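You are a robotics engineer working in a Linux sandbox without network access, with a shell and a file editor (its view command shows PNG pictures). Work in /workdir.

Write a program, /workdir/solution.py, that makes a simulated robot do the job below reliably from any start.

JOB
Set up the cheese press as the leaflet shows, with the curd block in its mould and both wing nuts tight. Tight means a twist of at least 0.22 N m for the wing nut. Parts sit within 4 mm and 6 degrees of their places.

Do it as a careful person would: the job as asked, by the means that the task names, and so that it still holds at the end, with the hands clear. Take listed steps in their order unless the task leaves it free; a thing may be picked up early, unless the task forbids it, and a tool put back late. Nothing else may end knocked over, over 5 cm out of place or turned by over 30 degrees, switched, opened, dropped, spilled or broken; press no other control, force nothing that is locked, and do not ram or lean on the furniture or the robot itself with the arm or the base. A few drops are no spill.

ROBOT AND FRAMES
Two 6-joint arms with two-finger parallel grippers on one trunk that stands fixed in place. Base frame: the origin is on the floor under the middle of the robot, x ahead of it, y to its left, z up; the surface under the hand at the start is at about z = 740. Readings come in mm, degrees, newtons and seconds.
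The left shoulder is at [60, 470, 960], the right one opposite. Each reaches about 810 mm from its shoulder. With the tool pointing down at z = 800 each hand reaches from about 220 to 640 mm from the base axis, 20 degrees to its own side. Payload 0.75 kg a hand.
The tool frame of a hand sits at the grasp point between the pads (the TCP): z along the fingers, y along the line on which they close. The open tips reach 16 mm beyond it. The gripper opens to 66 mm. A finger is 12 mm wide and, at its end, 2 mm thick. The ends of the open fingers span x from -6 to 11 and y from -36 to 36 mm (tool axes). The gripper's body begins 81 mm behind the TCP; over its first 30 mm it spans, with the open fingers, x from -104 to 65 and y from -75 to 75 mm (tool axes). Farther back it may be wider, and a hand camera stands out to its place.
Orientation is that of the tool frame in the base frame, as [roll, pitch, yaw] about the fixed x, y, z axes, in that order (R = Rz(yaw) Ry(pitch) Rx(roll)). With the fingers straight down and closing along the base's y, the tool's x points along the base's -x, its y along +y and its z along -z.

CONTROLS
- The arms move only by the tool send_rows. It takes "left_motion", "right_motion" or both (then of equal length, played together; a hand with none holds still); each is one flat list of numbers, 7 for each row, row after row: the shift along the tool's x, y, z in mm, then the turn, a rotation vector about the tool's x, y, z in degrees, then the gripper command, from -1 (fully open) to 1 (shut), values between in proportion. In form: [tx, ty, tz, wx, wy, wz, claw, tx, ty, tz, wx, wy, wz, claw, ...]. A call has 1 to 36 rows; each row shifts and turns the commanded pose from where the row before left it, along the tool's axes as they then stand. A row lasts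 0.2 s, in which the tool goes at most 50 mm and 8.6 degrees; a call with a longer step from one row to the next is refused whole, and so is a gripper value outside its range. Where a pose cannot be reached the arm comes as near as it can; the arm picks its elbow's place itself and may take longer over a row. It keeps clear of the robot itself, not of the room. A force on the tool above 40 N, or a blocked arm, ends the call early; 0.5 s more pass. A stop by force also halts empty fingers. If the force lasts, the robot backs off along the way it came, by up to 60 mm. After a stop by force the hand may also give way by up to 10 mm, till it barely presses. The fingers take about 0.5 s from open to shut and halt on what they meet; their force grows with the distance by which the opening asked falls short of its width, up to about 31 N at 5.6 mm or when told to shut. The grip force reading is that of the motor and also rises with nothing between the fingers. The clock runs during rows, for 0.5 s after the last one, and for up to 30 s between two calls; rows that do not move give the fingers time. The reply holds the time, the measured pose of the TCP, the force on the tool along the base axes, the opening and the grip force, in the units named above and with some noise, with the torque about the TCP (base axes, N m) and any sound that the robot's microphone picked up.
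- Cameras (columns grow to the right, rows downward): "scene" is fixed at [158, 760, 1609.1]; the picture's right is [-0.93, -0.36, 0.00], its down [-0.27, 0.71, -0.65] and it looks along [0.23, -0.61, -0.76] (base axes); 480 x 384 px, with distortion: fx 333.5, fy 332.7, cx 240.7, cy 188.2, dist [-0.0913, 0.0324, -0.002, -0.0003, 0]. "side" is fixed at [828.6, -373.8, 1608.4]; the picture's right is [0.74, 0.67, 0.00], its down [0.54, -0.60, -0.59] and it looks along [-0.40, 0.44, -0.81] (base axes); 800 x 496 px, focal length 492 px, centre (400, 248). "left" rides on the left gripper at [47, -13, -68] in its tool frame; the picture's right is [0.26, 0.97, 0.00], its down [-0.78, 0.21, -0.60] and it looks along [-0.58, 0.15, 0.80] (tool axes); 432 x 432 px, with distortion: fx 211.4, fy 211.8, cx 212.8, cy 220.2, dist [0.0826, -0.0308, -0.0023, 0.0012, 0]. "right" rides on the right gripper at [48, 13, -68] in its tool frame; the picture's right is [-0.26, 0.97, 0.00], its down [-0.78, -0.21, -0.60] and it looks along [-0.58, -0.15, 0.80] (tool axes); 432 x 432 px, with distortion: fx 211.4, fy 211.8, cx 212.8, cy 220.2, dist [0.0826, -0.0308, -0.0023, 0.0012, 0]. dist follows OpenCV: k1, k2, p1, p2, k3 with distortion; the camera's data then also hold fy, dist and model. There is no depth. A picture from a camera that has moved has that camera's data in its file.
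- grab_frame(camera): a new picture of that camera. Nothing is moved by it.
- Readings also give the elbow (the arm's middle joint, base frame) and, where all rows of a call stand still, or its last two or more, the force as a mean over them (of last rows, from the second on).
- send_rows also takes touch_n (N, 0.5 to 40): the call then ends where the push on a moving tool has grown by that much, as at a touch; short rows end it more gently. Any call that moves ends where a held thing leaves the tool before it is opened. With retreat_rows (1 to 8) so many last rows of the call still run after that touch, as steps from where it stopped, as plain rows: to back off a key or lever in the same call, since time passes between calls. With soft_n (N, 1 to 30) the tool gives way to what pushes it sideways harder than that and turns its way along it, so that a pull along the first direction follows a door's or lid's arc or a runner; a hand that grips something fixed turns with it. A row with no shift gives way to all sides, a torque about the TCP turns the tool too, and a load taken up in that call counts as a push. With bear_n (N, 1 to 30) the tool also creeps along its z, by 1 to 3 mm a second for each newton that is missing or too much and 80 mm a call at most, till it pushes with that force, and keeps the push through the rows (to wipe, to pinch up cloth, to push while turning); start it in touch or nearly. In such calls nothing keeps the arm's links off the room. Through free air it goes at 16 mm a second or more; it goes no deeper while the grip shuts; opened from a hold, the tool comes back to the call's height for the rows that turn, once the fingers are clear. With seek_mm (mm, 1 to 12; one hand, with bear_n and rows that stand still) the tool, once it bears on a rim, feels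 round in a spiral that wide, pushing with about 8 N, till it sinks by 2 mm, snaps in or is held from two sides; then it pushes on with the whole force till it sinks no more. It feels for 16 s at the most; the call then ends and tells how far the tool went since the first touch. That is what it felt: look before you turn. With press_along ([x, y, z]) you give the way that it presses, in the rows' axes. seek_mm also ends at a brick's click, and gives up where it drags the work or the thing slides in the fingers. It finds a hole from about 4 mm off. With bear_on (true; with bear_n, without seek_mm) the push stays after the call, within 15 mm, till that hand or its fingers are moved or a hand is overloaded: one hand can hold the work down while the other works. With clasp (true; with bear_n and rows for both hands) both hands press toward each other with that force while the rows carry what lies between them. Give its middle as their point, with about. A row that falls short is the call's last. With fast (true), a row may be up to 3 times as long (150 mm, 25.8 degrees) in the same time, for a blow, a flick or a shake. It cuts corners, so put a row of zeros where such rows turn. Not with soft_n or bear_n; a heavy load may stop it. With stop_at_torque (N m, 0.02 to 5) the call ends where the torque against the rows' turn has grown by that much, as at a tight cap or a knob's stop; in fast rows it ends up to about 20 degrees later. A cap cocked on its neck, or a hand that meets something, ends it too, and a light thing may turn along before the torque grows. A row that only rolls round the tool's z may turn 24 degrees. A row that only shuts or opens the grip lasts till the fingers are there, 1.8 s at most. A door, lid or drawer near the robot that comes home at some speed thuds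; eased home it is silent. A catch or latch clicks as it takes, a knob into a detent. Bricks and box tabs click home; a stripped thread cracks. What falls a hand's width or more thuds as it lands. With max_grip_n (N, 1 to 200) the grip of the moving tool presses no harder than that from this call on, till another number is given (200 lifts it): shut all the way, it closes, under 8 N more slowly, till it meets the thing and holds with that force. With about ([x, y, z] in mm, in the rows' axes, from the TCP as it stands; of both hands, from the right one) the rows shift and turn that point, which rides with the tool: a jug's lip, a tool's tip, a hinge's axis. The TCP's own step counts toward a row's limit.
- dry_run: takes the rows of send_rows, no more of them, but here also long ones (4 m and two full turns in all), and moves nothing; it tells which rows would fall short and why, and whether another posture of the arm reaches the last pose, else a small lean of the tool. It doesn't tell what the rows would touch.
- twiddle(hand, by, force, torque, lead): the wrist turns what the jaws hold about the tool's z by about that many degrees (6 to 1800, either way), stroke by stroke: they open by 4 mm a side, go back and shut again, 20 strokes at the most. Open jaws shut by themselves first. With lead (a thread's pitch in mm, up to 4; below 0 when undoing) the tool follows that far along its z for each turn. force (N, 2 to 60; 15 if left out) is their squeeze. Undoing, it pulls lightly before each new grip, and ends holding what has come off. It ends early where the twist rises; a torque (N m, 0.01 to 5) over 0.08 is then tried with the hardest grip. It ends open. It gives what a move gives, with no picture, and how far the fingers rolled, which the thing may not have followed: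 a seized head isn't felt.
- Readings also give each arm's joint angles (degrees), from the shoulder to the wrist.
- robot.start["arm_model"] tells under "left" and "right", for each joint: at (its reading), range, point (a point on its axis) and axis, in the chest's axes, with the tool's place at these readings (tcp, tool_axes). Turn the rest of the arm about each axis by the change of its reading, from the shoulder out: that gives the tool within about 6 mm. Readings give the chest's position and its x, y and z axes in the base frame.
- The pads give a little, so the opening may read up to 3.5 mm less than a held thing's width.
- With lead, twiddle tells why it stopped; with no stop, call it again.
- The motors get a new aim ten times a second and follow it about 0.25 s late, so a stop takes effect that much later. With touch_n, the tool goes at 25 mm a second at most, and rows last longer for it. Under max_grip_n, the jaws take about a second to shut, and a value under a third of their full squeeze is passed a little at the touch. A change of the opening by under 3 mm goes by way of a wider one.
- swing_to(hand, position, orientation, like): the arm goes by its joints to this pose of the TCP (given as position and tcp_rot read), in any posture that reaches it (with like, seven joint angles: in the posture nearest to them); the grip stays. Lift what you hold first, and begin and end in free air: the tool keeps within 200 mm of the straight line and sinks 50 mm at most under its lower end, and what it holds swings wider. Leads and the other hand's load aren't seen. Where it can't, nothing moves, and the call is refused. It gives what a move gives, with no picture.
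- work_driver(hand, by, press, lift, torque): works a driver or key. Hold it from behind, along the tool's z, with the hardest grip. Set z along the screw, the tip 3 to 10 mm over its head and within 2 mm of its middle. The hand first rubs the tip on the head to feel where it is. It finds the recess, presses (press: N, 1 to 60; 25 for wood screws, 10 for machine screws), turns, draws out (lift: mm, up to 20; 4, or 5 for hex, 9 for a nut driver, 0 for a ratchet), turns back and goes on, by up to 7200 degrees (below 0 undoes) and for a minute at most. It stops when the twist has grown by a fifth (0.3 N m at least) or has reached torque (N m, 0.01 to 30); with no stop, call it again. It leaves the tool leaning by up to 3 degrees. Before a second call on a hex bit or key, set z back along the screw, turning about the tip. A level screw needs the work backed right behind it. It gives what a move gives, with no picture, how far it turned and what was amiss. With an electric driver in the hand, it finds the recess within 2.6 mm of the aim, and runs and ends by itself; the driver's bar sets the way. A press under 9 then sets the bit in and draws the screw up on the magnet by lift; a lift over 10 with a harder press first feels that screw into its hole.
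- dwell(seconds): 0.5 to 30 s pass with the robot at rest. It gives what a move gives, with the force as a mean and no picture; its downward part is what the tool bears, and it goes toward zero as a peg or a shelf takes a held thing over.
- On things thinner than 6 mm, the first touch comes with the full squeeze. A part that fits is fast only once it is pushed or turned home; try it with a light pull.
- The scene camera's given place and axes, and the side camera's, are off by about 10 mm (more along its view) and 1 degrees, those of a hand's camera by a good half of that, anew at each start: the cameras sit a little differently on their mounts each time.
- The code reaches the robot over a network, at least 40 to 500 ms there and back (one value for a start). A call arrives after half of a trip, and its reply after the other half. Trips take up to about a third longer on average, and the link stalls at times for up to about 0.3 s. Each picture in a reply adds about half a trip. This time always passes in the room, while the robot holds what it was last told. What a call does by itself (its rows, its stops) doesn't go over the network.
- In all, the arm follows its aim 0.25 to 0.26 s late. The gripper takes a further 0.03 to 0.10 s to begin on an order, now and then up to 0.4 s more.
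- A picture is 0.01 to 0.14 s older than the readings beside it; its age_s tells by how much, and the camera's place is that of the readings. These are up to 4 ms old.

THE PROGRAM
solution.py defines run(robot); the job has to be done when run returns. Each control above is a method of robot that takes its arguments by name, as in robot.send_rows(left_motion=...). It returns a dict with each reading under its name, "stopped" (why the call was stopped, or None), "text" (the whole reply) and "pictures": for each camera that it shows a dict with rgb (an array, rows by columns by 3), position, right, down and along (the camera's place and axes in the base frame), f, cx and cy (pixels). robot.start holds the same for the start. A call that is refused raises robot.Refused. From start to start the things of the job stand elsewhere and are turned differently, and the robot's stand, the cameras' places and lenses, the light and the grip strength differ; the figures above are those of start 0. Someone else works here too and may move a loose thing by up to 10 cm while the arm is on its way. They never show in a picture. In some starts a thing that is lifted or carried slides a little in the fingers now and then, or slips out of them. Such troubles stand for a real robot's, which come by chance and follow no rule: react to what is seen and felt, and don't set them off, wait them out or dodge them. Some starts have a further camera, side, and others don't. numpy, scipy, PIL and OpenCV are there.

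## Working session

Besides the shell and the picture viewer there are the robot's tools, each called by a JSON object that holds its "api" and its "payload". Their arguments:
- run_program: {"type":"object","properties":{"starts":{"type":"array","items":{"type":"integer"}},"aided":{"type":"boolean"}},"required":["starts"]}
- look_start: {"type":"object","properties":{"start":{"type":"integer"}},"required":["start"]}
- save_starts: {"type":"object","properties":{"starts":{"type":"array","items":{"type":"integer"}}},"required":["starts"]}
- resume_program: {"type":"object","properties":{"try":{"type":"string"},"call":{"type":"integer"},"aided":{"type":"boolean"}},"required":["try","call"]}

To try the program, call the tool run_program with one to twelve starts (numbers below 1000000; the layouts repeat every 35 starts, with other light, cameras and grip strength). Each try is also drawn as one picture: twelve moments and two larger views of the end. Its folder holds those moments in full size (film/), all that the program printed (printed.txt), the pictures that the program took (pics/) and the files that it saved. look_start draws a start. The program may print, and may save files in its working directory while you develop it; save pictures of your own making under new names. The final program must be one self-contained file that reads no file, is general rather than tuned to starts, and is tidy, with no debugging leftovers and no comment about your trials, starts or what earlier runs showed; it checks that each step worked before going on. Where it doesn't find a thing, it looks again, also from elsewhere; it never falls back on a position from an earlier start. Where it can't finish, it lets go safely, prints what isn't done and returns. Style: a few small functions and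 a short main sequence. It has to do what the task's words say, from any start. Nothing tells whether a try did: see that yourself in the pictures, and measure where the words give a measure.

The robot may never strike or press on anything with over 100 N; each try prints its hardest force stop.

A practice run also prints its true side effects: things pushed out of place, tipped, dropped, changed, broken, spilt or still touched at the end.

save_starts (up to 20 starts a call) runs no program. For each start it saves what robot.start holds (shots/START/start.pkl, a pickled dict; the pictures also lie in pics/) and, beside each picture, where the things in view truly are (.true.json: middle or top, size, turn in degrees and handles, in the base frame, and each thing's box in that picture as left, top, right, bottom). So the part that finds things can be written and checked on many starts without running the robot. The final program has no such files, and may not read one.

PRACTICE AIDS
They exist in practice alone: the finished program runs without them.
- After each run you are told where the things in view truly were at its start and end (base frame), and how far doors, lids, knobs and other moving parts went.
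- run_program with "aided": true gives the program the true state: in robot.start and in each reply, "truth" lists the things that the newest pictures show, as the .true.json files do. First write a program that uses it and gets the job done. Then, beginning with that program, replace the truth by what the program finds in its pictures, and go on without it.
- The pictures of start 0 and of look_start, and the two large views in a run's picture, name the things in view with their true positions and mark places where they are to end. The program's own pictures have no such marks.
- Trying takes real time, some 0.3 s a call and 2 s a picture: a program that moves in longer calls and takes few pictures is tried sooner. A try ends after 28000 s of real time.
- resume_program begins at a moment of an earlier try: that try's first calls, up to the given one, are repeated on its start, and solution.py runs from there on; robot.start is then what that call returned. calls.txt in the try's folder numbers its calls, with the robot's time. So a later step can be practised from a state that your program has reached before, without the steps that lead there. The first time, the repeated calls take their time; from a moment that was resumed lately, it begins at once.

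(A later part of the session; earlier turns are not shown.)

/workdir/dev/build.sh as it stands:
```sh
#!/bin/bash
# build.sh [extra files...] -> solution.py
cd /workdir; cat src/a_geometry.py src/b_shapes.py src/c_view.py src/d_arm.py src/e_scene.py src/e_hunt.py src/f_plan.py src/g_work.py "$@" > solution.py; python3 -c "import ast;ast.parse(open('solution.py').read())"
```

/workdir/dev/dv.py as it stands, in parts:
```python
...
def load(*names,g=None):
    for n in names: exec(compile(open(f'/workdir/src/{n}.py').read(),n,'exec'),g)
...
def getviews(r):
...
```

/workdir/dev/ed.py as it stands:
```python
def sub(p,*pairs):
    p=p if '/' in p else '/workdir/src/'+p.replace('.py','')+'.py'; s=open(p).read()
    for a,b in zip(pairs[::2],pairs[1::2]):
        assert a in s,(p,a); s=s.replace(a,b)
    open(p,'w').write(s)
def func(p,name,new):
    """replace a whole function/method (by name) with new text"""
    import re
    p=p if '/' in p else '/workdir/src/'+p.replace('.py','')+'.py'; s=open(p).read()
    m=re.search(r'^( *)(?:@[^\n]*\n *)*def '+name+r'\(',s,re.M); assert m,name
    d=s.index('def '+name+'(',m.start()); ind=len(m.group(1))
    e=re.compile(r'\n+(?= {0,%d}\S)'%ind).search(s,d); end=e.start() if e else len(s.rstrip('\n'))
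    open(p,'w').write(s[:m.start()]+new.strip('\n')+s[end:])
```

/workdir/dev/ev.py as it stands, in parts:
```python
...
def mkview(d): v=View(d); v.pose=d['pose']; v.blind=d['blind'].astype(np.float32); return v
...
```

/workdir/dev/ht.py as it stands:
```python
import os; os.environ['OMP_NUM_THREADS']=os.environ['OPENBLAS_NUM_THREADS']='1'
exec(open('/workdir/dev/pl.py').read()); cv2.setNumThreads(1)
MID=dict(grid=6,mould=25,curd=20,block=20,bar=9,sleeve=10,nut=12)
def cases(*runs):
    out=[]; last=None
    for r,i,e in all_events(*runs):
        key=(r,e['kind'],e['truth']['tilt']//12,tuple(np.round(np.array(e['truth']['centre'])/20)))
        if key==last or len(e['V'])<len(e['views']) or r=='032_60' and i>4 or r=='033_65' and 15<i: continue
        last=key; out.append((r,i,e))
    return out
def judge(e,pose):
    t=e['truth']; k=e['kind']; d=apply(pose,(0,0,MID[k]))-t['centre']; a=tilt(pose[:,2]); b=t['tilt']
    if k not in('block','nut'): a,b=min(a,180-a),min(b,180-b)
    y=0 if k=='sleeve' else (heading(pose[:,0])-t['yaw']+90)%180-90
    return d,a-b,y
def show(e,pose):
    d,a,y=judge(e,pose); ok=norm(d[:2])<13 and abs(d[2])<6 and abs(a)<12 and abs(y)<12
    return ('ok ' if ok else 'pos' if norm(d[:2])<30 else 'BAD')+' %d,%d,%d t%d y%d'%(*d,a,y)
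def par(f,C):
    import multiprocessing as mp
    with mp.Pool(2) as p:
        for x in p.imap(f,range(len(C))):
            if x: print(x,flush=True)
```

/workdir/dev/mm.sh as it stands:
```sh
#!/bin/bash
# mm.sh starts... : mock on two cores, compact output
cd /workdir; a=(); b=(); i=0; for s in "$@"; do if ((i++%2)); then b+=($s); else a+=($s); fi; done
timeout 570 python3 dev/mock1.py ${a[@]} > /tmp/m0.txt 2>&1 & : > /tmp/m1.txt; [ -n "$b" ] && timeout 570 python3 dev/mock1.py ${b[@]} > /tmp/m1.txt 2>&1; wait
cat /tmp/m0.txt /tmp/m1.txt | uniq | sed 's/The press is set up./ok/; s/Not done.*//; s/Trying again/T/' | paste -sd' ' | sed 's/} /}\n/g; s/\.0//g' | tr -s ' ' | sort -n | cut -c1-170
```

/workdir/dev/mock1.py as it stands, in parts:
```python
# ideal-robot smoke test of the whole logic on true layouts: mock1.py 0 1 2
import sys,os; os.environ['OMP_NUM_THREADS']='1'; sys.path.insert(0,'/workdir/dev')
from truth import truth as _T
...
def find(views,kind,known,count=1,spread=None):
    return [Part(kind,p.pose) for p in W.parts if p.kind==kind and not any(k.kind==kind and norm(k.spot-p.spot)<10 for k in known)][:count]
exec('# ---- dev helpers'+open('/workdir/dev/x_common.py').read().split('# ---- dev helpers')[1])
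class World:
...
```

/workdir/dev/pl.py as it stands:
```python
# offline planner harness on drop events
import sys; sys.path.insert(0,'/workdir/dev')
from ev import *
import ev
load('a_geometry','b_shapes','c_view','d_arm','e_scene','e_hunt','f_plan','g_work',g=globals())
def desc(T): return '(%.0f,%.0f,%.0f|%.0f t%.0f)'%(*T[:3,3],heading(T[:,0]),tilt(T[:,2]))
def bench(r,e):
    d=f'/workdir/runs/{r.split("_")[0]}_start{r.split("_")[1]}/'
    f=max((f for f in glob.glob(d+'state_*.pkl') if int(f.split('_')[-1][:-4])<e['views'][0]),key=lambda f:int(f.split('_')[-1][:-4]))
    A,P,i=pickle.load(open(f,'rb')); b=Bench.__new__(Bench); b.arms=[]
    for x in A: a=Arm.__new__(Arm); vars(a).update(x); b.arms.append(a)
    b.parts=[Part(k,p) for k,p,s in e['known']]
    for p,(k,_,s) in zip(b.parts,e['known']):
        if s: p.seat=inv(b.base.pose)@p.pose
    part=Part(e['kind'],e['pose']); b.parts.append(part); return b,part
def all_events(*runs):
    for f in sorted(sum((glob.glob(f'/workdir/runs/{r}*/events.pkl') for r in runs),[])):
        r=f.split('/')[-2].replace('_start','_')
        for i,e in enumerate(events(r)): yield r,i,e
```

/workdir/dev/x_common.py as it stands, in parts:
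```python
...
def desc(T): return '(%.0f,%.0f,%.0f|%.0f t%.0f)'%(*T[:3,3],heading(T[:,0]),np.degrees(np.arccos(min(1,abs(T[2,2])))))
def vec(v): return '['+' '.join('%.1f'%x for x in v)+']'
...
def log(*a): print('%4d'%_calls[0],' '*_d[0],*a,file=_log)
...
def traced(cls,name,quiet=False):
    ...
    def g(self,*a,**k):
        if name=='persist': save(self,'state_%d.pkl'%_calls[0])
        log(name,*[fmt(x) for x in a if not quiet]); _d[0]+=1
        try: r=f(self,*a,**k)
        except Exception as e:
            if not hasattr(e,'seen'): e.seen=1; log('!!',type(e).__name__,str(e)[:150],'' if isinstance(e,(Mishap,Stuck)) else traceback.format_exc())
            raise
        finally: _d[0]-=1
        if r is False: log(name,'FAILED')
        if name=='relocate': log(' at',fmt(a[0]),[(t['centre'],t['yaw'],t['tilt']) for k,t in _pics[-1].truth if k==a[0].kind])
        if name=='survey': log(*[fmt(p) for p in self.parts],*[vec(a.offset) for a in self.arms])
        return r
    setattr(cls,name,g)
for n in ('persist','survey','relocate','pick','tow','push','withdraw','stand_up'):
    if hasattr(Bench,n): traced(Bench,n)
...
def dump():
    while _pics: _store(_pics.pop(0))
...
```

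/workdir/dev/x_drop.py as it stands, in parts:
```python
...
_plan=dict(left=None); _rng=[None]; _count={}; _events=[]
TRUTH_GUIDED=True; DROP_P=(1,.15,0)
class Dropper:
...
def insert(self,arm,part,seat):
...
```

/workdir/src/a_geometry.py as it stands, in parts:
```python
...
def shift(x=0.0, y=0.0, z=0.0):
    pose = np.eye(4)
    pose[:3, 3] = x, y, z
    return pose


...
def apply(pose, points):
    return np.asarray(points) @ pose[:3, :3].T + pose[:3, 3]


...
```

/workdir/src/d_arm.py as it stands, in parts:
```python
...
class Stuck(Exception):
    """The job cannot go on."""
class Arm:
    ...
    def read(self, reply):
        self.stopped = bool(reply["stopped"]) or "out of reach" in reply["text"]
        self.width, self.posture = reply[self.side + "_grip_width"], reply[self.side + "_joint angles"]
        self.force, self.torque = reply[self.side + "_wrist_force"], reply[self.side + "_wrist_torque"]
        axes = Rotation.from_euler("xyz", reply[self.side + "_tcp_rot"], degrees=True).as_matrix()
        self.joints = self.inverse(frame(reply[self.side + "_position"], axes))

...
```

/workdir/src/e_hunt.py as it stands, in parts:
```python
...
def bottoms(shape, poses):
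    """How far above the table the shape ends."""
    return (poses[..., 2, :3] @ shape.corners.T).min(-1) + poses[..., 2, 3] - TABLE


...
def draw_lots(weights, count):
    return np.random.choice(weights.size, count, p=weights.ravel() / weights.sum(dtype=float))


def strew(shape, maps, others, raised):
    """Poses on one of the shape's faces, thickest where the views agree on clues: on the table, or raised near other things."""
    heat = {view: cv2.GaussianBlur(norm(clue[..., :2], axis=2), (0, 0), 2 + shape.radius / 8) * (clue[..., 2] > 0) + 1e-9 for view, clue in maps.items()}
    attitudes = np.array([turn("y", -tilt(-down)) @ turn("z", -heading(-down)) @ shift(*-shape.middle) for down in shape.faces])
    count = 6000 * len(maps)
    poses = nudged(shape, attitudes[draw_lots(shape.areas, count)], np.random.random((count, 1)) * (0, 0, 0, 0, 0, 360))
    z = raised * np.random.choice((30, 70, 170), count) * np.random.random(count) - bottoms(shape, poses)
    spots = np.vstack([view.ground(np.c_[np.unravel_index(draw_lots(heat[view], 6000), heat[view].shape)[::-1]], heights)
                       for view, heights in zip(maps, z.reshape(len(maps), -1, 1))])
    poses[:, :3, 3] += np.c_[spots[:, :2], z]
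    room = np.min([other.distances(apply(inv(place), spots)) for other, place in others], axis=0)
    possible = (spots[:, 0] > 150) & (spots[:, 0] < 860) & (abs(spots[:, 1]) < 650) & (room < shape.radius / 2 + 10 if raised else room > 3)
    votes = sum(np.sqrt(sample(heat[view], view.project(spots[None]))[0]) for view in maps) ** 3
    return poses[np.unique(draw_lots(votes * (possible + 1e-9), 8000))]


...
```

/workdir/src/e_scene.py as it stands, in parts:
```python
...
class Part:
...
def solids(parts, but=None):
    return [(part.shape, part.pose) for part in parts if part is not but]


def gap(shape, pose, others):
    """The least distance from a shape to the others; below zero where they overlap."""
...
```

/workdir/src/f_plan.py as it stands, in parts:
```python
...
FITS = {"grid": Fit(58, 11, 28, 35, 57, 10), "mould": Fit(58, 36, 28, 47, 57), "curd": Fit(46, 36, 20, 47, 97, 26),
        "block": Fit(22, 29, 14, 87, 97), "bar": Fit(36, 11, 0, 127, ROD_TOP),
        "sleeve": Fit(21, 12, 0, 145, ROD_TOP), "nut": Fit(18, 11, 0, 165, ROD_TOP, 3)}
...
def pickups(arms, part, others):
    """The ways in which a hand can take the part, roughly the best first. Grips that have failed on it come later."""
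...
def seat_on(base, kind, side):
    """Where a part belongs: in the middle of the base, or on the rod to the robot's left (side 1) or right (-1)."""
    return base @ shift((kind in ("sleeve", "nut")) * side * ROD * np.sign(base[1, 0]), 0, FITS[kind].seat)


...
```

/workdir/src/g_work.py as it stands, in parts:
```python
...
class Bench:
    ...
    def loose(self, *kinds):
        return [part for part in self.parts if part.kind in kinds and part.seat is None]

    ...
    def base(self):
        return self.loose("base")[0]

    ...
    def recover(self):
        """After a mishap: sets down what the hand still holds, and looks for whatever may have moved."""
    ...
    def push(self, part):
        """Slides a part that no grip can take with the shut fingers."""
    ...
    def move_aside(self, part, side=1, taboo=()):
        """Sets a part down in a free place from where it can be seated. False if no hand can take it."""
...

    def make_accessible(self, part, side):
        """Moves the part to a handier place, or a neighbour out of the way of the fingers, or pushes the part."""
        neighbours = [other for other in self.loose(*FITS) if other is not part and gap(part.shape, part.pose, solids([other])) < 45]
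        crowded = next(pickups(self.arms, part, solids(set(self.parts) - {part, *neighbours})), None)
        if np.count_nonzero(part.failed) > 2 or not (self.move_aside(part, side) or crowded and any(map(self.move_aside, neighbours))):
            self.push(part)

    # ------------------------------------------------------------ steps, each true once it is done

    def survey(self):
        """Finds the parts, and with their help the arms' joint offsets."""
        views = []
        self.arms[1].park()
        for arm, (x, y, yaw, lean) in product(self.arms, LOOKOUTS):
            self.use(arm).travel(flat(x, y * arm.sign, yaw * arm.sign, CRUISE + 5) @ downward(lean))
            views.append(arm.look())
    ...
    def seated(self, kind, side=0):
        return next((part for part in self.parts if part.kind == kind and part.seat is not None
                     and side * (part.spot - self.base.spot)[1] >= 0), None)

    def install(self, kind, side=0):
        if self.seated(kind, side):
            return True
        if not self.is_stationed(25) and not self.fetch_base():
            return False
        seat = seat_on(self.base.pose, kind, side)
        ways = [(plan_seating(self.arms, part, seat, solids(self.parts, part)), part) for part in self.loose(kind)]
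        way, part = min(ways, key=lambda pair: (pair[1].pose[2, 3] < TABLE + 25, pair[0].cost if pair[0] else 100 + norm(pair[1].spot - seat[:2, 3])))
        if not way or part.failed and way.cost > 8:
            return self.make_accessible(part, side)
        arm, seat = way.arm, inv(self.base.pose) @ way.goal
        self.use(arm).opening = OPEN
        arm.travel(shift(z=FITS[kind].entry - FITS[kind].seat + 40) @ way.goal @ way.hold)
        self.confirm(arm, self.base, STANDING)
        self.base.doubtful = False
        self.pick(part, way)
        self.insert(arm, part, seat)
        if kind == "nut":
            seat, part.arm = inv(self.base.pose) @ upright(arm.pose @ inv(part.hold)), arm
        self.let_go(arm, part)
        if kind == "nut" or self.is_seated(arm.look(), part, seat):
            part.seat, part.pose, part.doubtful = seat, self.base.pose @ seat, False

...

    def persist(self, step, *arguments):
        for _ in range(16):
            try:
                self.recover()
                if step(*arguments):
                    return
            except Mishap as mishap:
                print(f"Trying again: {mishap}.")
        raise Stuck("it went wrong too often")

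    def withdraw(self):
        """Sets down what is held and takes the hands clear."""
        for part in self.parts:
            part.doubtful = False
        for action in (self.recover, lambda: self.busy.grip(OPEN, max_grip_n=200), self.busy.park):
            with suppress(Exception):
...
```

```bash
cd /workdir; python3 - <<'EOF'
import sys; sys.path.insert(0,'/workdir/dev')
from ed import *
func('g_work','make_accessible','''
    def make_accessible(self, part, side):
        """Moves the part to a handier place, or else takes off a mould that it is caught in, or moves a neighbour, or pushes the part."""
        if np.count_nonzero(part.failed) < 3 and self.move_aside(part, side):
            return
        mould = self.seated("mould")
        if part.kind == "curd" and mould and norm((mould.pose - shift(z=-2) @ part.pose)[:3] @ (0, 0, 20, 1)) < 14:
            mould.seat = None
            self.move_aside(mould)
            return
        neighbours = [other for other in self.loose(*FITS) if other is not part and gap(part.shape, part.pose, solids([other])) < 45]
        crowded = next(pickups(self.arms, part, solids(set(self.parts) - {part, *neighbours})), None)
        if np.count_nonzero(part.failed) > 2 or not (crowded and any(map(self.move_aside, neighbours))):
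            self.push(part)
''')
sub('g_work',"norm((mould.pose - shift(z=-2) @ part.pose)[:3] @ (0, 0, 20, 1)) < 14","norm(apply(inv(mould.pose) @ part.pose, part.shape.middle) - mould.shape.middle) < 12",
"""        seat = seat_on(self.base.pose, kind, side)
        ways =""","""        if kind == "curd" and not self.seated("mould"):
            self.install("mould")
            return False
        for stray in self.loose(*FITS.keys() - {kind}):
            if bottoms(stray.shape, stray.pose) > 25 and norm(stray.spot - self.base.spot) < 120:
                return self.make_accessible(stray, 1)
        seat = seat_on(self.base.pose, kind, side)
        ways =""")
func('g_work','persist','''
    def persist(self, step, *arguments):
        mishaps = []
        for _ in range(20):
            try:
                self.recover()
                if step(*arguments):
                    return
            except Mishap as mishap:
                mishaps.append(str(mishap))
                if mishaps.count(str(mishap)) > 5:
                    raise Stuck(mishap) from None
                print(f"Trying again: {mishap}.")
        raise Stuck("it went wrong too often")
''')
sub('/workdir/dev/x_common.py',"for n in ('persist','survey','relocate',","""_hunt=hunt
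def hunt(views,part,*a):
    F=_hunt(views,part,*a); log('hunt',[v.n for v in views],*['%.2f'%s+desc(p) for s,p in F[:3]])
    for v in views: v.items=[(part.kind,F[0][1])]
    return F
for n in ('persist','survey','relocate',""",
"[(t['centre'],t['yaw'],t['tilt']) for k,t in _pics[-1].truth if k==a[0].kind])","vec(apply(a[0].pose,a[0].shape.middle)),{(tuple(t['centre']),t['yaw'],t['tilt']) for v in _pics[-3:] for k,t in v.truth if k==a[0].kind})")
sub('/workdir/dev/x_drop.py',"TRUTH_GUIDED=True","TRUTH_GUIDED=False")
EOF
dev/build.sh; cat dev/mock1.py | head -70
```

```text
# ideal-robot smoke test of the whole logic on true layouts: mock1.py 0 1 2
import sys,os; os.environ['OMP_NUM_THREADS']='1'; sys.path.insert(0,'/workdir/dev')
from truth import truth as _T
os.makedirs('/tmp/mock%s'%sys.argv[1],exist_ok=True); os.chdir('/tmp/mock%s'%sys.argv[1])
exec(open('/workdir/solution.py').read().split('# ---- dev helpers')[0])
NAMES={'cheese mould':'mould','cross bar':'bar','curd block':'curd','curd board':'board','drain grid':'grid','press base':'base','press block':'block','spacer sleeve':'sleeve','wing nut':'nut'}
FRICTION*=0; SAG*=0; find_mount=lambda p,n,w:n; calibrate=lambda *a:None
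class V:
    def agreement(s,*a): return 1
    def fit(s,shape,start,spread,*a): return Sighting(min((W.held[0].pose@y for y in symmetries(W.held[0].kind)),key=lambda x:norm(x-start)),1,1,None)
def look(a): v=V(); v.arm,v.joints=a,a.joints; return v
Arm.look=look; View=V
def sight(view,kind,pose,spread,others,prior=None):
    t=min((p for p in W.parts if p.kind==kind),key=lambda p:norm(p.pose[:3,3]-pose[:3,3]))
    return Sighting(min((t.pose@y for y in symmetries(kind)),key=lambda x:norm(x-pose)),float(norm(t.pose[:3,3]-pose[:3,3])<15),1,None)
def find(views,kind,known,count=1,spread=None):
    return [Part(kind,p.pose) for p in W.parts if p.kind==kind and not any(k.kind==kind and norm(k.spot-p.spot)<10 for k in known)][:count]
exec('# ---- dev helpers'+open('/workdir/dev/x_common.py').read().split('# ---- dev helpers')[1])
class World:
    class Refused(Exception): pass
    def __init__(s,n):
        s.start=pickle.load(open(f'/workdir/shots/{n}/start.pkl','rb')); s.r={k:v for k,v in s.start.items() if k not in('pictures',)}
        s.parts=[Part(NAMES[t['name']],flat(*t['centre'][:2],t['yaw']+90*(t['name']=='curd board'),t['centre'][2]-20 if t['name']=='curd block' else TABLE)) for t in _T(n) if t['name'] in NAMES]
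        s.base=[p for p in s.parts if p.kind=='base'][0]; s.A={h:Arm(s,h) for h in('left','right')}; s.cmd={h:a.pose for h,a in s.A.items()}; s.held=None; s.rows=0; s.hits={}
    def swing_to(s,hand,position,orientation,like): s.cmd[hand]=frame(position,Rotation.from_euler('xyz',orientation,degrees=True).as_matrix()); return dict(s.r,stopped=None)
    def send_rows(s,left_motion=None,right_motion=None,**k):
        h='left' if left_motion else 'right'; R=np.reshape(left_motion or right_motion,(-1,7)); assert len(R)<=36; a=s.A[h]; r=s.r=dict(s.r,stopped=None); s.rows+=len(R)+2.5; M=0.03; Fz=0
        for row in R:
            assert norm(row[:3])<=50 and abs(row[6])<=1 and norm(row[3:6])<=(24 if not row[:5].any() else 8.6),row
            old=s.cmd[h]; T=s.cmd[h]=old@twist(row[:6]); op=(1-row[6])*33; w=op; pad=apply(T,(3,0,8)); dyaw=(heading(old[:,1])-heading(T[:,1])+180)%360-180
            if a.slack(T)<-6: s.hits['limit '+vec(a.solve(T)//10*10)]=_calls[0]
            if op<1 and not s.held and r[h+'_grip_width']>1:
                for p in s.parts:
                    if p.kind!='board' and p.shape.distances(apply(inv(p.pose)@T,[(3,y,z) for y in range(-30,31,2) for z in(4,8,12)])).min()<0: s.held=(p,inv(T)@p.pose,h)
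            if s.held and s.held[2]==h:
                p,rel,_=s.held; w=8 if p is s.base else FITS[p.kind].width-1 if p.kind!='nut' or abs(rel[:3,3]@rel[:3,0])<12 else 4
                if op>1:
                    s.held=None; w=op
                    if p is not s.base and not hasattr(p,'turned'): p.pose=flat(*p.spot,heading(p.pose[:,0]),TABLE+(FITS[p.kind].seat if norm(p.spot-s.base.spot)<(92 if p.kind in('nut','sleeve') else 5) and p.pose[2,3]>770 else 0))
                elif p is s.base:
                    rear=max(rods(p.pose),key=lambda x:norm(x-pad[:2])); spot=pad[:2]; rear=spot+(rear-spot)*176/norm(rear-spot); p.pose=flat(*(spot+rear)/2,heading(spot-rear))
                elif hasattr(p,'turned'):
                    p.turned+=dyaw; p.pose=p.pose@shift(z=-dyaw*PITCH/360)@turn('z',-dyaw); T=T.copy(); z=T[2,3]; T[:3,3]=(p.pose@inv(rel))[:3,3]; Fz=2*(T[2,3]-z); M+=max(p.turned-2000,0)*.01
                    if M>k.get('stop_at_torque',9): r['stopped']='torque'; s.cmd[h]=T; break
                else:
                    p.pose=T@rel
                    if p.kind=='nut' and 905<p.pose[2,3]<912 and min(norm(rods(s.base.pose)-p.spot,axis=1))<2: p.turned=0
                    g=min((gap(p.shape,p.pose,solids([o])),o.kind) for o in s.parts if o is not p)
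                    if g[0]<-2 and not(norm(p.spot-s.base.spot)<6 or min(norm(rods(s.base.pose)-p.spot,axis=1))<6): s.hits[p.kind+' hits '+g[1]]=_calls[0]
            elif 20<op<30 and (N:=[p for p in s.parts if hasattr(p,'turned') and norm(p.pose[:3,3]-pad)<15]):
                p=N[0]; rel=(heading(p.pose[:,0])-heading(T[:,0])+90)%180-90
                if rel>52: p.turned+=rel-52; p.pose=p.pose@shift(z=-(rel-52)*PITCH/360)@turn('z',52-rel)
                M=.03+max(p.turned-2000,0)*.01*(rel>50)
                if M>k.get('stop_at_torque',9): r['stopped']='torque'; break
                continue
            elif op<1 and T[2,3]<775:
                p=min((p for p in s.parts if p.kind in FITS),key=lambda p:gap(hand(0),T,solids([p]))); p.pose=shift(*(T-old)[:2,3])@p.pose
            if T[2,3]<960 and op>1 or s.held:
                g=min((gap(hand(round(w)),T,solids([o])),o.kind) for o in s.parts if not s.held or o is not s.held[0])
                if g[0]<-2: s.hits['hand hits '+g[1]]=_calls[0]
        r.update({h+'_position':T[:3,3],h+'_tcp_rot':Rotation.from_matrix(T[:3,:3]).as_euler('xyz',degrees=True),h+'_grip_width':w,h+'_wrist_torque':[0,0,M],h+'_wrist_force':[0,0,Fz]}); return r
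for n in sys.argv[1:]:
    W=World(n); _calls[0]=0; _log=open(f'/tmp/mock_{n}.txt','w',buffering=1); t=time.time(); print(n,end=' '); _run(W)
    tr=open(f'/tmp/mock_{n}.txt').read(); print('   calls',_calls[0],'sim %.0f cpu %.0f'%(W.rows*.2,time.time()-t),'picks',tr.count(' pick '),'tows',tr.count(' tow '),'pulls',tr.count(' push '),W.hits,flush=True)
```

```bash
cd /workdir; python3 - <<'EOF'
import sys; sys.path.insert(0,'/workdir/dev')
from ed import *
sub('/workdir/dev/mock1.py',"exec('# ---- dev helpers'","def hunt(views,part,known,*a): return [(1,find(views,part.kind,known)[0].pose)]\nexec('# ---- dev helpers'")
sub('/workdir/dev/x_common.py',"""def hunt(views,part,*a):
    F=_hunt(views,part,*a); log(""","""def hunt(views,part,known,*a):
    F=_hunt(views,part,known,*a)
    with open('hunts.seq','ab') as f: pickle.dump(dict(kind=part.kind,views=[v.n for v in views],known=[(o.kind,o.pose,o.seat is not None) for o in known],args=a,found=F[:3]),f)
    log(""")
EOF
dev/build.sh; dev/mm.sh 0 7 12 19 2 4; dev/build.sh dev/x_common.py
```

```text
0 ok calls 560 sim 778 cpu 20 picks 11 tows 2 pulls 0 {}
2 ok calls 574 sim 781 cpu 12 picks 12 tows 2 pulls 0 {}
4 ok calls 559 sim 732 cpu 11 picks 10 tows 2 pulls 1 {}
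7 ok calls 651 sim 862 cpu 25 picks 14 tows 2 pulls 1 {'curd hits grid': 37}
12 ok calls 571 sim 765 cpu 19 picks 12 tows 2 pulls 0 {}
19 ok calls 690 sim 927 cpu 16 picks 13 tows 2 pulls 3 {}
```

{"api": "run_program", "payload": {"starts": [70,72,74,77,82,89], "aided": true}}

```text
start 70: the program ran to its end; ended at 339 s after 247 calls; force stops 0; side effects: none; picture: runs/034_start70/film.png
truly, at the start (base frame, mm): press base middle [501.0, 44.0, 827.0], turned 8.0 degrees; drain grid middle [525.0, 228.0, 746.0], turned -131.0 degrees; cheese mould middle [450.0, 363.0, 765.0], turned 28.0 degrees; curd block middle [459.0, 534.0, 772.0], turned 130.0 degrees; press block middle [301.0, -108.0, 760.0], turned -159.0 degrees; cross bar middle [376.0, -235.0, 749.0], turned -2.0 degrees; spacer sleeve middle [551.0, -316.0, 750.0], turned 72.0 degrees; spacer sleeve middle [250.0, 99.0, 750.0], turned -51.0 degrees; wing nut middle [332.0, 134.0, 752.0], turned -102.0 degrees; wing nut middle [548.0, -208.0, 752.0], turned 49.0 degrees
truly, at the end (base frame, mm): press base middle [338.0, -54.0, 827.0], turned -53.0 degrees; drain grid middle [339.0, -54.0, 781.0], turned 127.0 degrees; cheese mould middle [472.0, 292.0, 765.0], turned 12.0 degrees; curd block middle [459.0, 534.0, 772.0], turned 130.0 degrees; press block middle [450.0, -373.0, 760.0], turned 13.0 degrees; cross bar middle [354.0, -290.0, 749.0], turned 32.0 degrees; spacer sleeve middle [551.0, -316.0, 750.0], turned 72.0 degrees; spacer sleeve middle [250.0, 99.0, 750.0], turned -51.0 degrees; wing nut middle [392.0, 203.0, 752.0], turned -39.0 degrees; wing nut middle [548.0, -208.0, 752.0], turned 49.0 degrees; curd board middle [533.0, 516.0, 746.0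], turned -76.0 degrees
Trying again: the part has left the fingers.
Gave up: OpenCV(4.12.0) /io/opencv/modules/imgproc/src/imgwarp.cpp:1713: error: (-215:Assertion failed) dst.cols < SHRT_MAX && dst.rows < SHRT_MAX && src.cols < SHRT_MAX && src.rows < SHRT_MAX in function 'remap'
. Not done: fit the mould, fit the curd, fit the block, fit the bar, fit the right sleeve, fit the left sleeve, screw on the right nut, screw on the left nut, tighten the left nut, tighten the right nut, check the left nut, check the right nut.

start 72: the program ran to its end; ended at 129 s after 62 calls; force stops 0; side effects: none; picture: runs/034_start72/film.png
truly, at the start (base frame, mm): press base middle [480.0, 20.0, 827.0], turned -90.0 degrees; drain grid middle [553.0, 245.0, 746.0], turned -71.0 degrees; cheese mould middle [440.0, 251.0, 765.0], turned -78.0 degrees; curd block middle [333.0, 207.0, 760.0], turned -42.0 degrees; press block middle [354.0, -337.0, 760.0], turned -14.0 degrees; cross bar middle [340.0, -181.0, 749.0], turned 23.0 degrees; spacer sleeve middle [634.0, -334.0, 750.0], turned -97.0 degrees; spacer sleeve middle [330.0, -70.0, 750.0], turned 72.0 degrees; wing nut middle [609.0, 53.0, 752.0], turned -171.0 degrees; wing nut middle [515.0, -265.0, 752.0], turned -113.0 degrees; curd board middle [470.0, 370.0, 746.0], turned -90.0 degrees
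truly, at the end (base frame, mm): press base middle [480.0, 20.0, 827.0], turned -90.0 degrees; drain grid middle [553.0, 245.0, 746.0], turned -71.0 degrees; cheese mould middle [440.0, 251.0, 765.0], turned -78.0 degrees; curd block middle [333.0, 207.0, 760.0], turned -42.0 degrees; press block middle [354.0, -337.0, 760.0], turned -14.0 degrees; cross bar middle [336.0, -182.0, 749.0], turned 24.0 degrees; spacer sleeve middle [634.0, -334.0, 750.0], turned -97.0 degrees; spacer sleeve middle [330.0, -70.0, 750.0], turned 72.0 degrees; wing nut middle [609.0, 53.0, 752.0], turned -171.0 degrees; wing nut middle [515.0, -265.0, 752.0], turned -113.0 degrees; curd board middle [470.0, 370.0, 746.0], turned -90.0 degrees
Trying again: the part has left the fingers.
Gave up: OpenCV(4.12.0) /io/opencv/modules/imgproc/src/imgwarp.cpp:1713: error: (-215:Assertion failed) dst.cols < SHRT_MAX && dst.rows < SHRT_MAX && src.cols < SHRT_MAX && src.rows < SHRT_MAX in function 'remap'
. Not done: place the base, fit the grid, fit the mould, fit the curd, fit the block, fit the bar, fit the right sleeve, fit the left sleeve, screw on the right nut, screw on the left nut, tighten the left nut, tighten the right nut, check the left nut, check the right nut.

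start 74: the program ran to its end; ended at 104 s after 47 calls; force stops 0; side effects: none; picture: runs/034_start74/film.png
truly, at the start (base frame, mm): press base middle [480.0, -18.0, 827.0], turned -90.0 degrees; drain grid middle [305.0, 23.0, 746.0], turned -117.0 degrees; cheese mould middle [423.0, 225.0, 765.0], turned 166.0 degrees; curd block middle [494.0, 482.0, 767.0], turned 1.0 degrees; press block middle [476.0, -233.0, 760.0], turned 49.0 degrees; cross bar middle [602.0, -1.0, 749.0], turned -86.0 degrees; spacer sleeve middle [284.0, -150.0, 750.0], turned -58.0 degrees; spacer sleeve middle [606.0, -325.0, 750.0], turned -2.0 degrees; wing nut middle [489.0, -363.0, 752.0], turned 24.0 degrees; wing nut middle [328.0, -307.0, 752.0], turned 166.0 degrees; curd board middle [550.0, 407.0, 746.0], turned -102.0 degrees
truly, at the end (base frame, mm): press base middle [480.0, -18.0, 827.0], turned -90.0 degrees; drain grid middle [263.0, 90.0, 746.0], turned -115.0 degrees; cheese mould middle [423.0, 225.0, 765.0], turned 166.0 degrees; curd block middle [494.0, 482.0, 767.0], turned 1.0 degrees; press block middle [476.0, -233.0, 760.0], turned 49.0 degrees; cross bar middle [602.0, -1.0, 749.0], turned -86.0 degrees; spacer sleeve middle [284.0, -150.0, 750.0], turned -58.0 degrees; spacer sleeve middle [606.0, -325.0, 750.0], turned -2.0 degrees; wing nut middle [489.0, -363.0, 752.0], turned 24.0 degrees; wing nut middle [328.0, -307.0, 752.0], turned 166.0 degrees; curd board middle [550.0, 407.0, 746.0], turned -102.0 degrees
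Trying again: the grid has moved.
Gave up: OpenCV(4.12.0) /io/opencv/modules/imgproc/src/imgwarp.cpp:1713: error: (-215:Assertion failed) dst.cols < SHRT_MAX && dst.rows < SHRT_MAX && src.cols < SHRT_MAX && src.rows < SHRT_MAX in function 'remap'
. Not done: place the base, fit the grid, fit the mould, fit the curd, fit the block, fit the bar, fit the right sleeve, fit the left sleeve, screw on the right nut, screw on the left nut, tighten the left nut, tighten the right nut, check the left nut, check the right nut.

start 77: the program ran to its end; ended at 105 s after 47 calls; force stops 0; side effects: none; picture: runs/034_start77/film.png
truly, at the start (base frame, mm): press base middle [496.0, 85.0, 827.0], turned -94.0 degrees; drain grid middle [534.0, 346.0, 746.0], turned 164.0 degrees; cheese mould middle [395.0, 318.0, 765.0], turned 28.0 degrees; curd block middle [536.0, 288.0, 768.0], turned 30.0 degrees; press block middle [530.0, -289.0, 760.0], turned 14.0 degrees; cross bar middle [705.0, -195.0, 749.0], turned 91.0 degrees; spacer sleeve middle [408.0, -87.0, 750.0], turned 23.0 degrees; spacer sleeve middle [462.0, -164.0, 750.0], turned 89.0 degrees; wing nut middle [346.0, 199.0, 752.0], turned -3.0 degrees; wing nut middle [395.0, -190.0, 752.0], turned 66.0 degrees; leaflet middle [720.0, 193.0, 873.0], turned -86.0 degrees; curd board middle [470.0, 470.0, 746.0], turned -90.0 degrees
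truly, at the end (base frame, mm): press base middle [496.0, 85.0, 827.0], turned -94.0 degrees; drain grid middle [535.0, 345.0, 746.0], turned 164.0 degrees; cheese mould middle [395.0, 318.0, 765.0], turned 28.0 degrees; curd block middle [556.0, 264.0, 760.0], turned 22.0 degrees; press block middle [530.0, -289.0, 760.0], turned 14.0 degrees; cross bar middle [705.0, -195.0, 749.0], turned 91.0 degrees; spacer sleeve middle [408.0, -87.0, 750.0], turned 23.0 degrees; spacer sleeve middle [462.0, -164.0, 750.0], turned 89.0 degrees; wing nut middle [346.0, 199.0, 752.0], turned -3.0 degrees; wing nut middle [395.0, -190.0, 752.0], turned 66.0 degrees; curd board middle [470.0, 470.0, 746.0], turned -90.0 degrees
Trying again: the curd does not show where it was.
Gave up: OpenCV(4.12.0) /io/opencv/modules/imgproc/src/imgwarp.cpp:1713: error: (-215:Assertion failed) dst.cols < SHRT_MAX && dst.rows < SHRT_MAX && src.cols < SHRT_MAX && src.rows < SHRT_MAX in function 'remap'
. Not done: uncover the grid, place the base, fit the grid, fit the mould, fit the curd, fit the block, fit the bar, fit the right sleeve, fit the left sleeve, screw on the right nut, screw on the left nut, tighten the left nut, tighten the right nut, check the left nut, check the right nut.

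start 82: the program ran to its end; ended at 94 s after 47 calls; force stops 0; side effects: none; picture: runs/034_start82/film.png
truly, at the start (base frame, mm): press base middle [338.0, -15.0, 827.0], turned -174.0 degrees; drain grid middle [510.0, 151.0, 746.0], turned -70.0 degrees; cheese mould middle [339.0, 142.0, 765.0], turned 19.0 degrees; curd block middle [502.0, 334.0, 768.0], turned 75.0 degrees; press block middle [603.0, -59.0, 760.0], turned 89.0 degrees; cross bar middle [674.0, -306.0, 749.0], turned -47.0 degrees; spacer sleeve middle [372.0, -189.0, 750.0], turned -82.0 degrees; spacer sleeve middle [402.0, -254.0, 750.0], turned -150.0 degrees; wing nut middle [426.0, -381.0, 752.0], turned 128.0 degrees; wing nut middle [509.0, -221.0, 752.0], turned 56.0 degrees
truly, at the end (base frame, mm): press base middle [338.0, -15.0, 827.0], turned -174.0 degrees; drain grid middle [510.0, 151.0, 746.0], turned -70.0 degrees; cheese mould middle [394.0, 167.0, 765.0], turned 19.0 degrees; curd block middle [502.0, 334.0, 768.0], turned 75.0 degrees; press block middle [603.0, -59.0, 760.0], turned 89.0 degrees; cross bar middle [674.0, -306.0, 749.0], turned -47.0 degrees; spacer sleeve middle [372.0, -189.0, 750.0], turned -82.0 degrees; spacer sleeve middle [402.0, -254.0, 750.0], turned -150.0 degrees; wing nut middle [426.0, -381.0, 752.0], turned 128.0 degrees; wing nut middle [509.0, -221.0, 752.0], turned 56.0 degrees
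Trying again: the mould does not show where it was.
Gave up: OpenCV(4.12.0) /io/opencv/modules/imgproc/src/imgwarp.cpp:1713: error: (-215:Assertion failed) dst.cols < SHRT_MAX && dst.rows < SHRT_MAX && src.cols < SHRT_MAX && src.rows < SHRT_MAX in function 'remap'
. Not done: place the base, fit the grid, fit the mould, fit the curd, fit the block, fit the bar, fit the right sleeve, fit the left sleeve, screw on the right nut, screw on the left nut, tighten the left nut, tighten the right nut, check the left nut, check the right nut.

start 89: the program ran to its end; ended at 141 s after 71 calls; force stops 0; side effects: none; picture: runs/034_start89/film.png
truly, at the start (base frame, mm): press base middle [580.0, 120.0, 827.0], turned -90.0 degrees; drain grid middle [611.0, 346.0, 746.0], turned -168.0 degrees; cheese mould middle [336.0, 286.0, 765.0], turned -66.0 degrees; curd block middle [650.0, 366.0, 772.0], turned -154.0 degrees; press block middle [401.0, 90.0, 760.0], turned -124.0 degrees; cross bar middle [720.0, -172.0, 749.0], turned -43.0 degrees; spacer sleeve middle [422.0, -127.0, 750.0], turned -150.0 degrees; spacer sleeve middle [454.0, -232.0, 750.0], turned -54.0 degrees; wing nut middle [576.0, -202.0, 752.0], turned -73.0 degrees; wing nut middle [700.0, 211.0, 752.0], turned -103.0 degrees; curd board middle [570.0, 470.0, 746.0], turned -90.0 degrees
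truly, at the end (base frame, mm): press base middle [580.0, 120.0, 827.0], turned -90.0 degrees; drain grid middle [611.0, 346.0, 746.0], turned -168.0 degrees; cheese mould middle [336.0, 286.0, 765.0], turned -66.0 degrees; curd block middle [408.0, 437.0, 760.0], turned -5.0 degrees; press block middle [401.0, 90.0, 760.0], turned -124.0 degrees; cross bar middle [720.0, -172.0, 749.0], turned -43.0 degrees; spacer sleeve middle [422.0, -127.0, 750.0], turned -150.0 degrees; spacer sleeve middle [454.0, -232.0, 750.0], turned -54.0 degrees; wing nut middle [576.0, -202.0, 752.0], turned -73.0 degrees; wing nut middle [700.0, 211.0, 752.0], turned -103.0 degrees; curd board middle [570.0, 470.0, 746.0], turned -90.0 degrees
Gave up: OpenCV(4.12.0) /io/opencv/modules/imgproc/src/imgwarp.cpp:1713: error: (-215:Assertion failed) dst.cols < SHRT_MAX && dst.rows < SHRT_MAX && src.cols < SHRT_MAX && src.rows < SHRT_MAX in function 'remap'
. Not done: uncover the grid, place the base, fit the grid, fit the mould, fit the curd, fit the block, fit the bar, fit the right sleeve, fit the left sleeve, screw on the right nut, screw on the left nut, tighten the left nut, tighten the right nut, check the left nut, check the right nut.
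```

```bash
cd /workdir; head -20 /tmp/mem.txt | paste -sd' '; python3 - <<'EOF'
import sys; sys.path.insert(0,'/workdir/dev')
from ed import *
sub('e_hunt',"    count = 6000 * len(maps)\n","    count = 18000 // len(maps) * len(maps)\n","draw_lots(heat[view], 6000)","draw_lots(heat[view], len(heights))")
EOF
for s in 70 72 74 77 82 89; do echo == $s; grep -B6 -A1 " hunt " runs/034_start$s/trace.txt | cut -c1-170; done
cat > dev/h8.py <<'EOF'
# replay logged hunts: h8.py 034_70[:i] ... [-a add the following views]
exec(open('/workdir/dev/ht.py').read())
def seq(f):
    with open(f,'rb') as f:
        while f.peek(1): yield pickle.load(f)
C=[]
for a in sys.argv[1:]:
    if a[0]=='-': continue
    r,*n=a.split(':'); H=list(seq(f'/workdir/runs/{r.split("_")[0]}_start{r.split("_")[1]}/hunts.seq'))
    C+=[(r,i,h) for i,h in enumerate(H) if not n or str(i) in n[0].split(',')]
def f(j):
    r,i,h=C[j]; D=getviews(r); N=h['views']+([n for n in D if n>h['views'][-1]] if '-a' in sys.argv else []); V=[mkview(D[n]) for n in N]; t=time.time()
    seats,hints=h['args']; k=h['kind']; known=[Part(k,p) for k,p,s in h['known']]
    F=hunt(V,Part(k,hints[0]),known,seats,[p for s,p in h['found']] if '-a' in sys.argv else hints)
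    T=[t for n in N for q,t in D[n]['truth'] if q==k]; e=dict(kind=k,truth=min(T,key=lambda t:norm(F[0][1][:3,3]-t['centre']))) if T else None
    return f'{r}:{i} {k} {len(V)} views '+' | '.join('%.2f '%s+(show(e,p) if e else desc(p)) for s,p in F[:3])+' %.0fs'%(time.time()-t)
par(f,C)
EOF
python3 dev/h8.py 034_70 034_72 034_74 034_77 034_82 034_89 -a
```

```text
06:16:48 361 1.06 06:17:18 351 0.64 06:17:48 349 0.39 06:18:18 353 0.23 06:18:48 356 0.14 06:19:18 789 0.26 06:19:48 1357 2.97 06:20:18 1492 6.21 06:20:49 1586 5.24 06:21:19 1047 3.43 06:21:49 819 2.13 06:22:19 587 1.35 06:22:49 596 0.82 06:23:19 579 0.56 06:23:49 608 0.53 06:24:19 353 0.32
== 70
 226    sunk [-1.4 -0.2 1.0] F [-0.1 0.1 1.3]
 228   insert
 229    STOP left stopped in row 9 (left hand): the held thing left the tool; the commanded pose is now the measured one
 229    !! Mishap the part has left the fingers 
 231   relocate mould(471,190,740|-4 t0)
 233    aligned True [0.0 0.6 0.2 0.1 -0.5 -0.0] [-0.2 -0.4 -0.5 0.1 0.3 -0.1]
 239    hunt [235, 237, 239] 0.77(471,296,790|-168 t0) 0.45(464,324,769|13 t90) 0.44(471,297,740|12 t1)
 245    !! error OpenCV(4.12.0) /io/opencv/modules/imgproc/src/imgwarp.cpp:1713: error: (-215:Assertion failed) dst.cols < SHRT_MAX && dst.rows < SHRT_MAX && src.cols  Tr
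== 72
  32    see bar [-0.4 -0.4 -0.4 0.1 -0.1 -0.1] q0.97 sh0.71 
  38    sunk [3.0 1.5 -0.4] F [-0.7 0.1 1.8]
  44    STOP right stopped in row 3 (right hand): the held thing left the tool; the commanded pose is now the measured one
  44    !! Mishap the part has left the fingers 
  46   relocate bar(344,-178,740|24 t0)
  48    aligned True [-0.5 0.7 -0.2 -0.1 -0.3 -0.2] [0.4 -0.6 -0.3 -0.0 0.4 0.1]
  54    hunt [50, 52, 54] 1.00(343,-179,740|25 t0) 1.00(343,-179,740|25 t0) 0.75(358,-172,740|25 t0)
  60    !! error OpenCV(4.12.0) /io/opencv/modules/imgproc/src/imgwarp.cpp:1713: error: (-215:Assertion failed) dst.cols < SHRT_MAX && dst.rows < SHRT_MAX && src.cols  Tr
== 74
  30  persist uncover_grid
  30  persist fetch_base
  30   pick grid(305,23,740|63 t0) L0 c2.2 ->(270,230,740|-94 t0)
  33    see grid [30.4 51.7 -0.9 -0.3 -0.2 1.9] q0.59 sh0.90 
  33    !! Mishap the grid has moved 
  33   relocate grid(273,73,739|65 t0)
  39    hunt [35, 37, 39] 0.84(261,89,740|65 t0) 0.52(262,89,740|65 t2) 0.21(235,82,792|-30 t90)
  45    !! error OpenCV(4.12.0) /io/opencv/modules/imgproc/src/imgwarp.cpp:1713: error: (-215:Assertion failed) dst.cols < SHRT_MAX && dst.rows < SHRT_MAX && src.cols  Tr
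== 77
  30  persist uncover_grid
  30   pick curd(527,296,747|31 t11) L0 c4.5 ->(270,170,740|-55 t0)
  33    see curd [-2.8 14.9 21.6 -14.3 -0.3 -5.9] q0.22 sh1.00 
  33    MISS [([556.0, 264.0, 760.0], 22.0, 0)]
  33    !! Mishap the curd does not show where it was 
  33   relocate curd(527,296,747|-149 t11)
  39    hunt [35, 37, 39] 0.53(546,269,780|23 t0) 0.31(545,270,777|-157 t4) 0.31(545,270,777|-157 t4)
  45    !! error OpenCV(4.12.0) /io/opencv/modules/imgproc/src/imgwarp.cpp:1713: error: (-215:Assertion failed) dst.cols < SHRT_MAX && dst.rows < SHRT_MAX && src.cols  Tr
== 82
  30  persist fetch_base
  30   pick mould(338,143,740|19 t0) L0 c0.6 ->(330,230,740|-42 t0)
  33    see mould [7.8 2.5 0.8 0.8 0.4 -0.5] q0.13 sh1.00 
  33    MISS [([367.0, 155.0, 765.0], 18.0, 0)]
  33    !! Mishap the mould does not show where it was 
  33   relocate mould(338,143,740|-161 t0)
  39    hunt [35, 37, 39] 0.66(398,168,740|-161 t0) 0.64(402,147,769|-161 t90) 0.64(397,168,790|-161 t0)
  45    !! error OpenCV(4.12.0) /io/opencv/modules/imgproc/src/imgwarp.cpp:1713: error: (-215:Assertion failed) dst.cols < SHRT_MAX && dst.rows < SHRT_MAX && src.cols  Tr
== 89
  33    see curd [-1.2 -3.2 -0.6 -1.1 0.8 -0.2] q0.69 sh1.00 
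  39    sunk [0.8 0.4 -3.3] F [1.9 -1.4 1.1]
  42   put_down
  51    sunk [4.1 0.7 4.0] F [-4.1 1.3 17.4]
  55    see curd [4.1 -0.7 -0.9 -1.1 -0.8 0.1] q0.69 sh1.00 
  57   relocate grid(604,351,740|14 t0)
  63    hunt [59, 61, 63] 0.90(601,349,740|-168 t0) 0.46(601,349,737|13 t2) 0.10(603,393,769|13 t90)
  69    !! error OpenCV(4.12.0) /io/opencv/modules/imgproc/src/imgwarp.cpp:1713: error: (-215:Assertion failed) dst.cols < SHRT_MAX && dst.rows < SHRT_MAX && src.cols  Tr
034_70:0 mould 6 views 0.89 ok  0,2,0 t0 y0 | 0.89 ok  0,2,0 t0 y0 | 0.55 ok  0,2,0 t0 y0 9s
034_72:0 bar 6 views 1.06 ok  6,2,0 t0 y0 | 1.06 ok  6,1,0 t0 y0 | 0.94 ok  11,4,0 t0 y0 8s
034_74:0 grid 6 views 1.00 ok  -1,0,0 t0 y0 | 0.66 ok  -1,0,0 t0 y0 | 0.18 BAD -29,-9,46 t89 y-22 8s
034_77:0 curd 6 views 0.54 ok  -9,3,0 t0 y0 | 0.36 pos -12,5,3 t89 y0 | 0.35 ok  -9,3,-1 t1 y0 7s
034_82:0 mould 6 views 0.74 ok  3,0,0 t0 y0 | 0.73 ok  3,0,0 t0 y0 | 0.53 pos 0,3,4 t89 y0 9s
034_89:0 grid 6 views 0.99 ok  -7,5,0 t0 y1 | 0.93 ok  -9,5,0 t0 y0 | 0.64 ok  -9,5,-3 t0 y0 8s
```

```bash
cd /workdir; dev/build.sh dev/x_common.py
```

```text
(no output)
```

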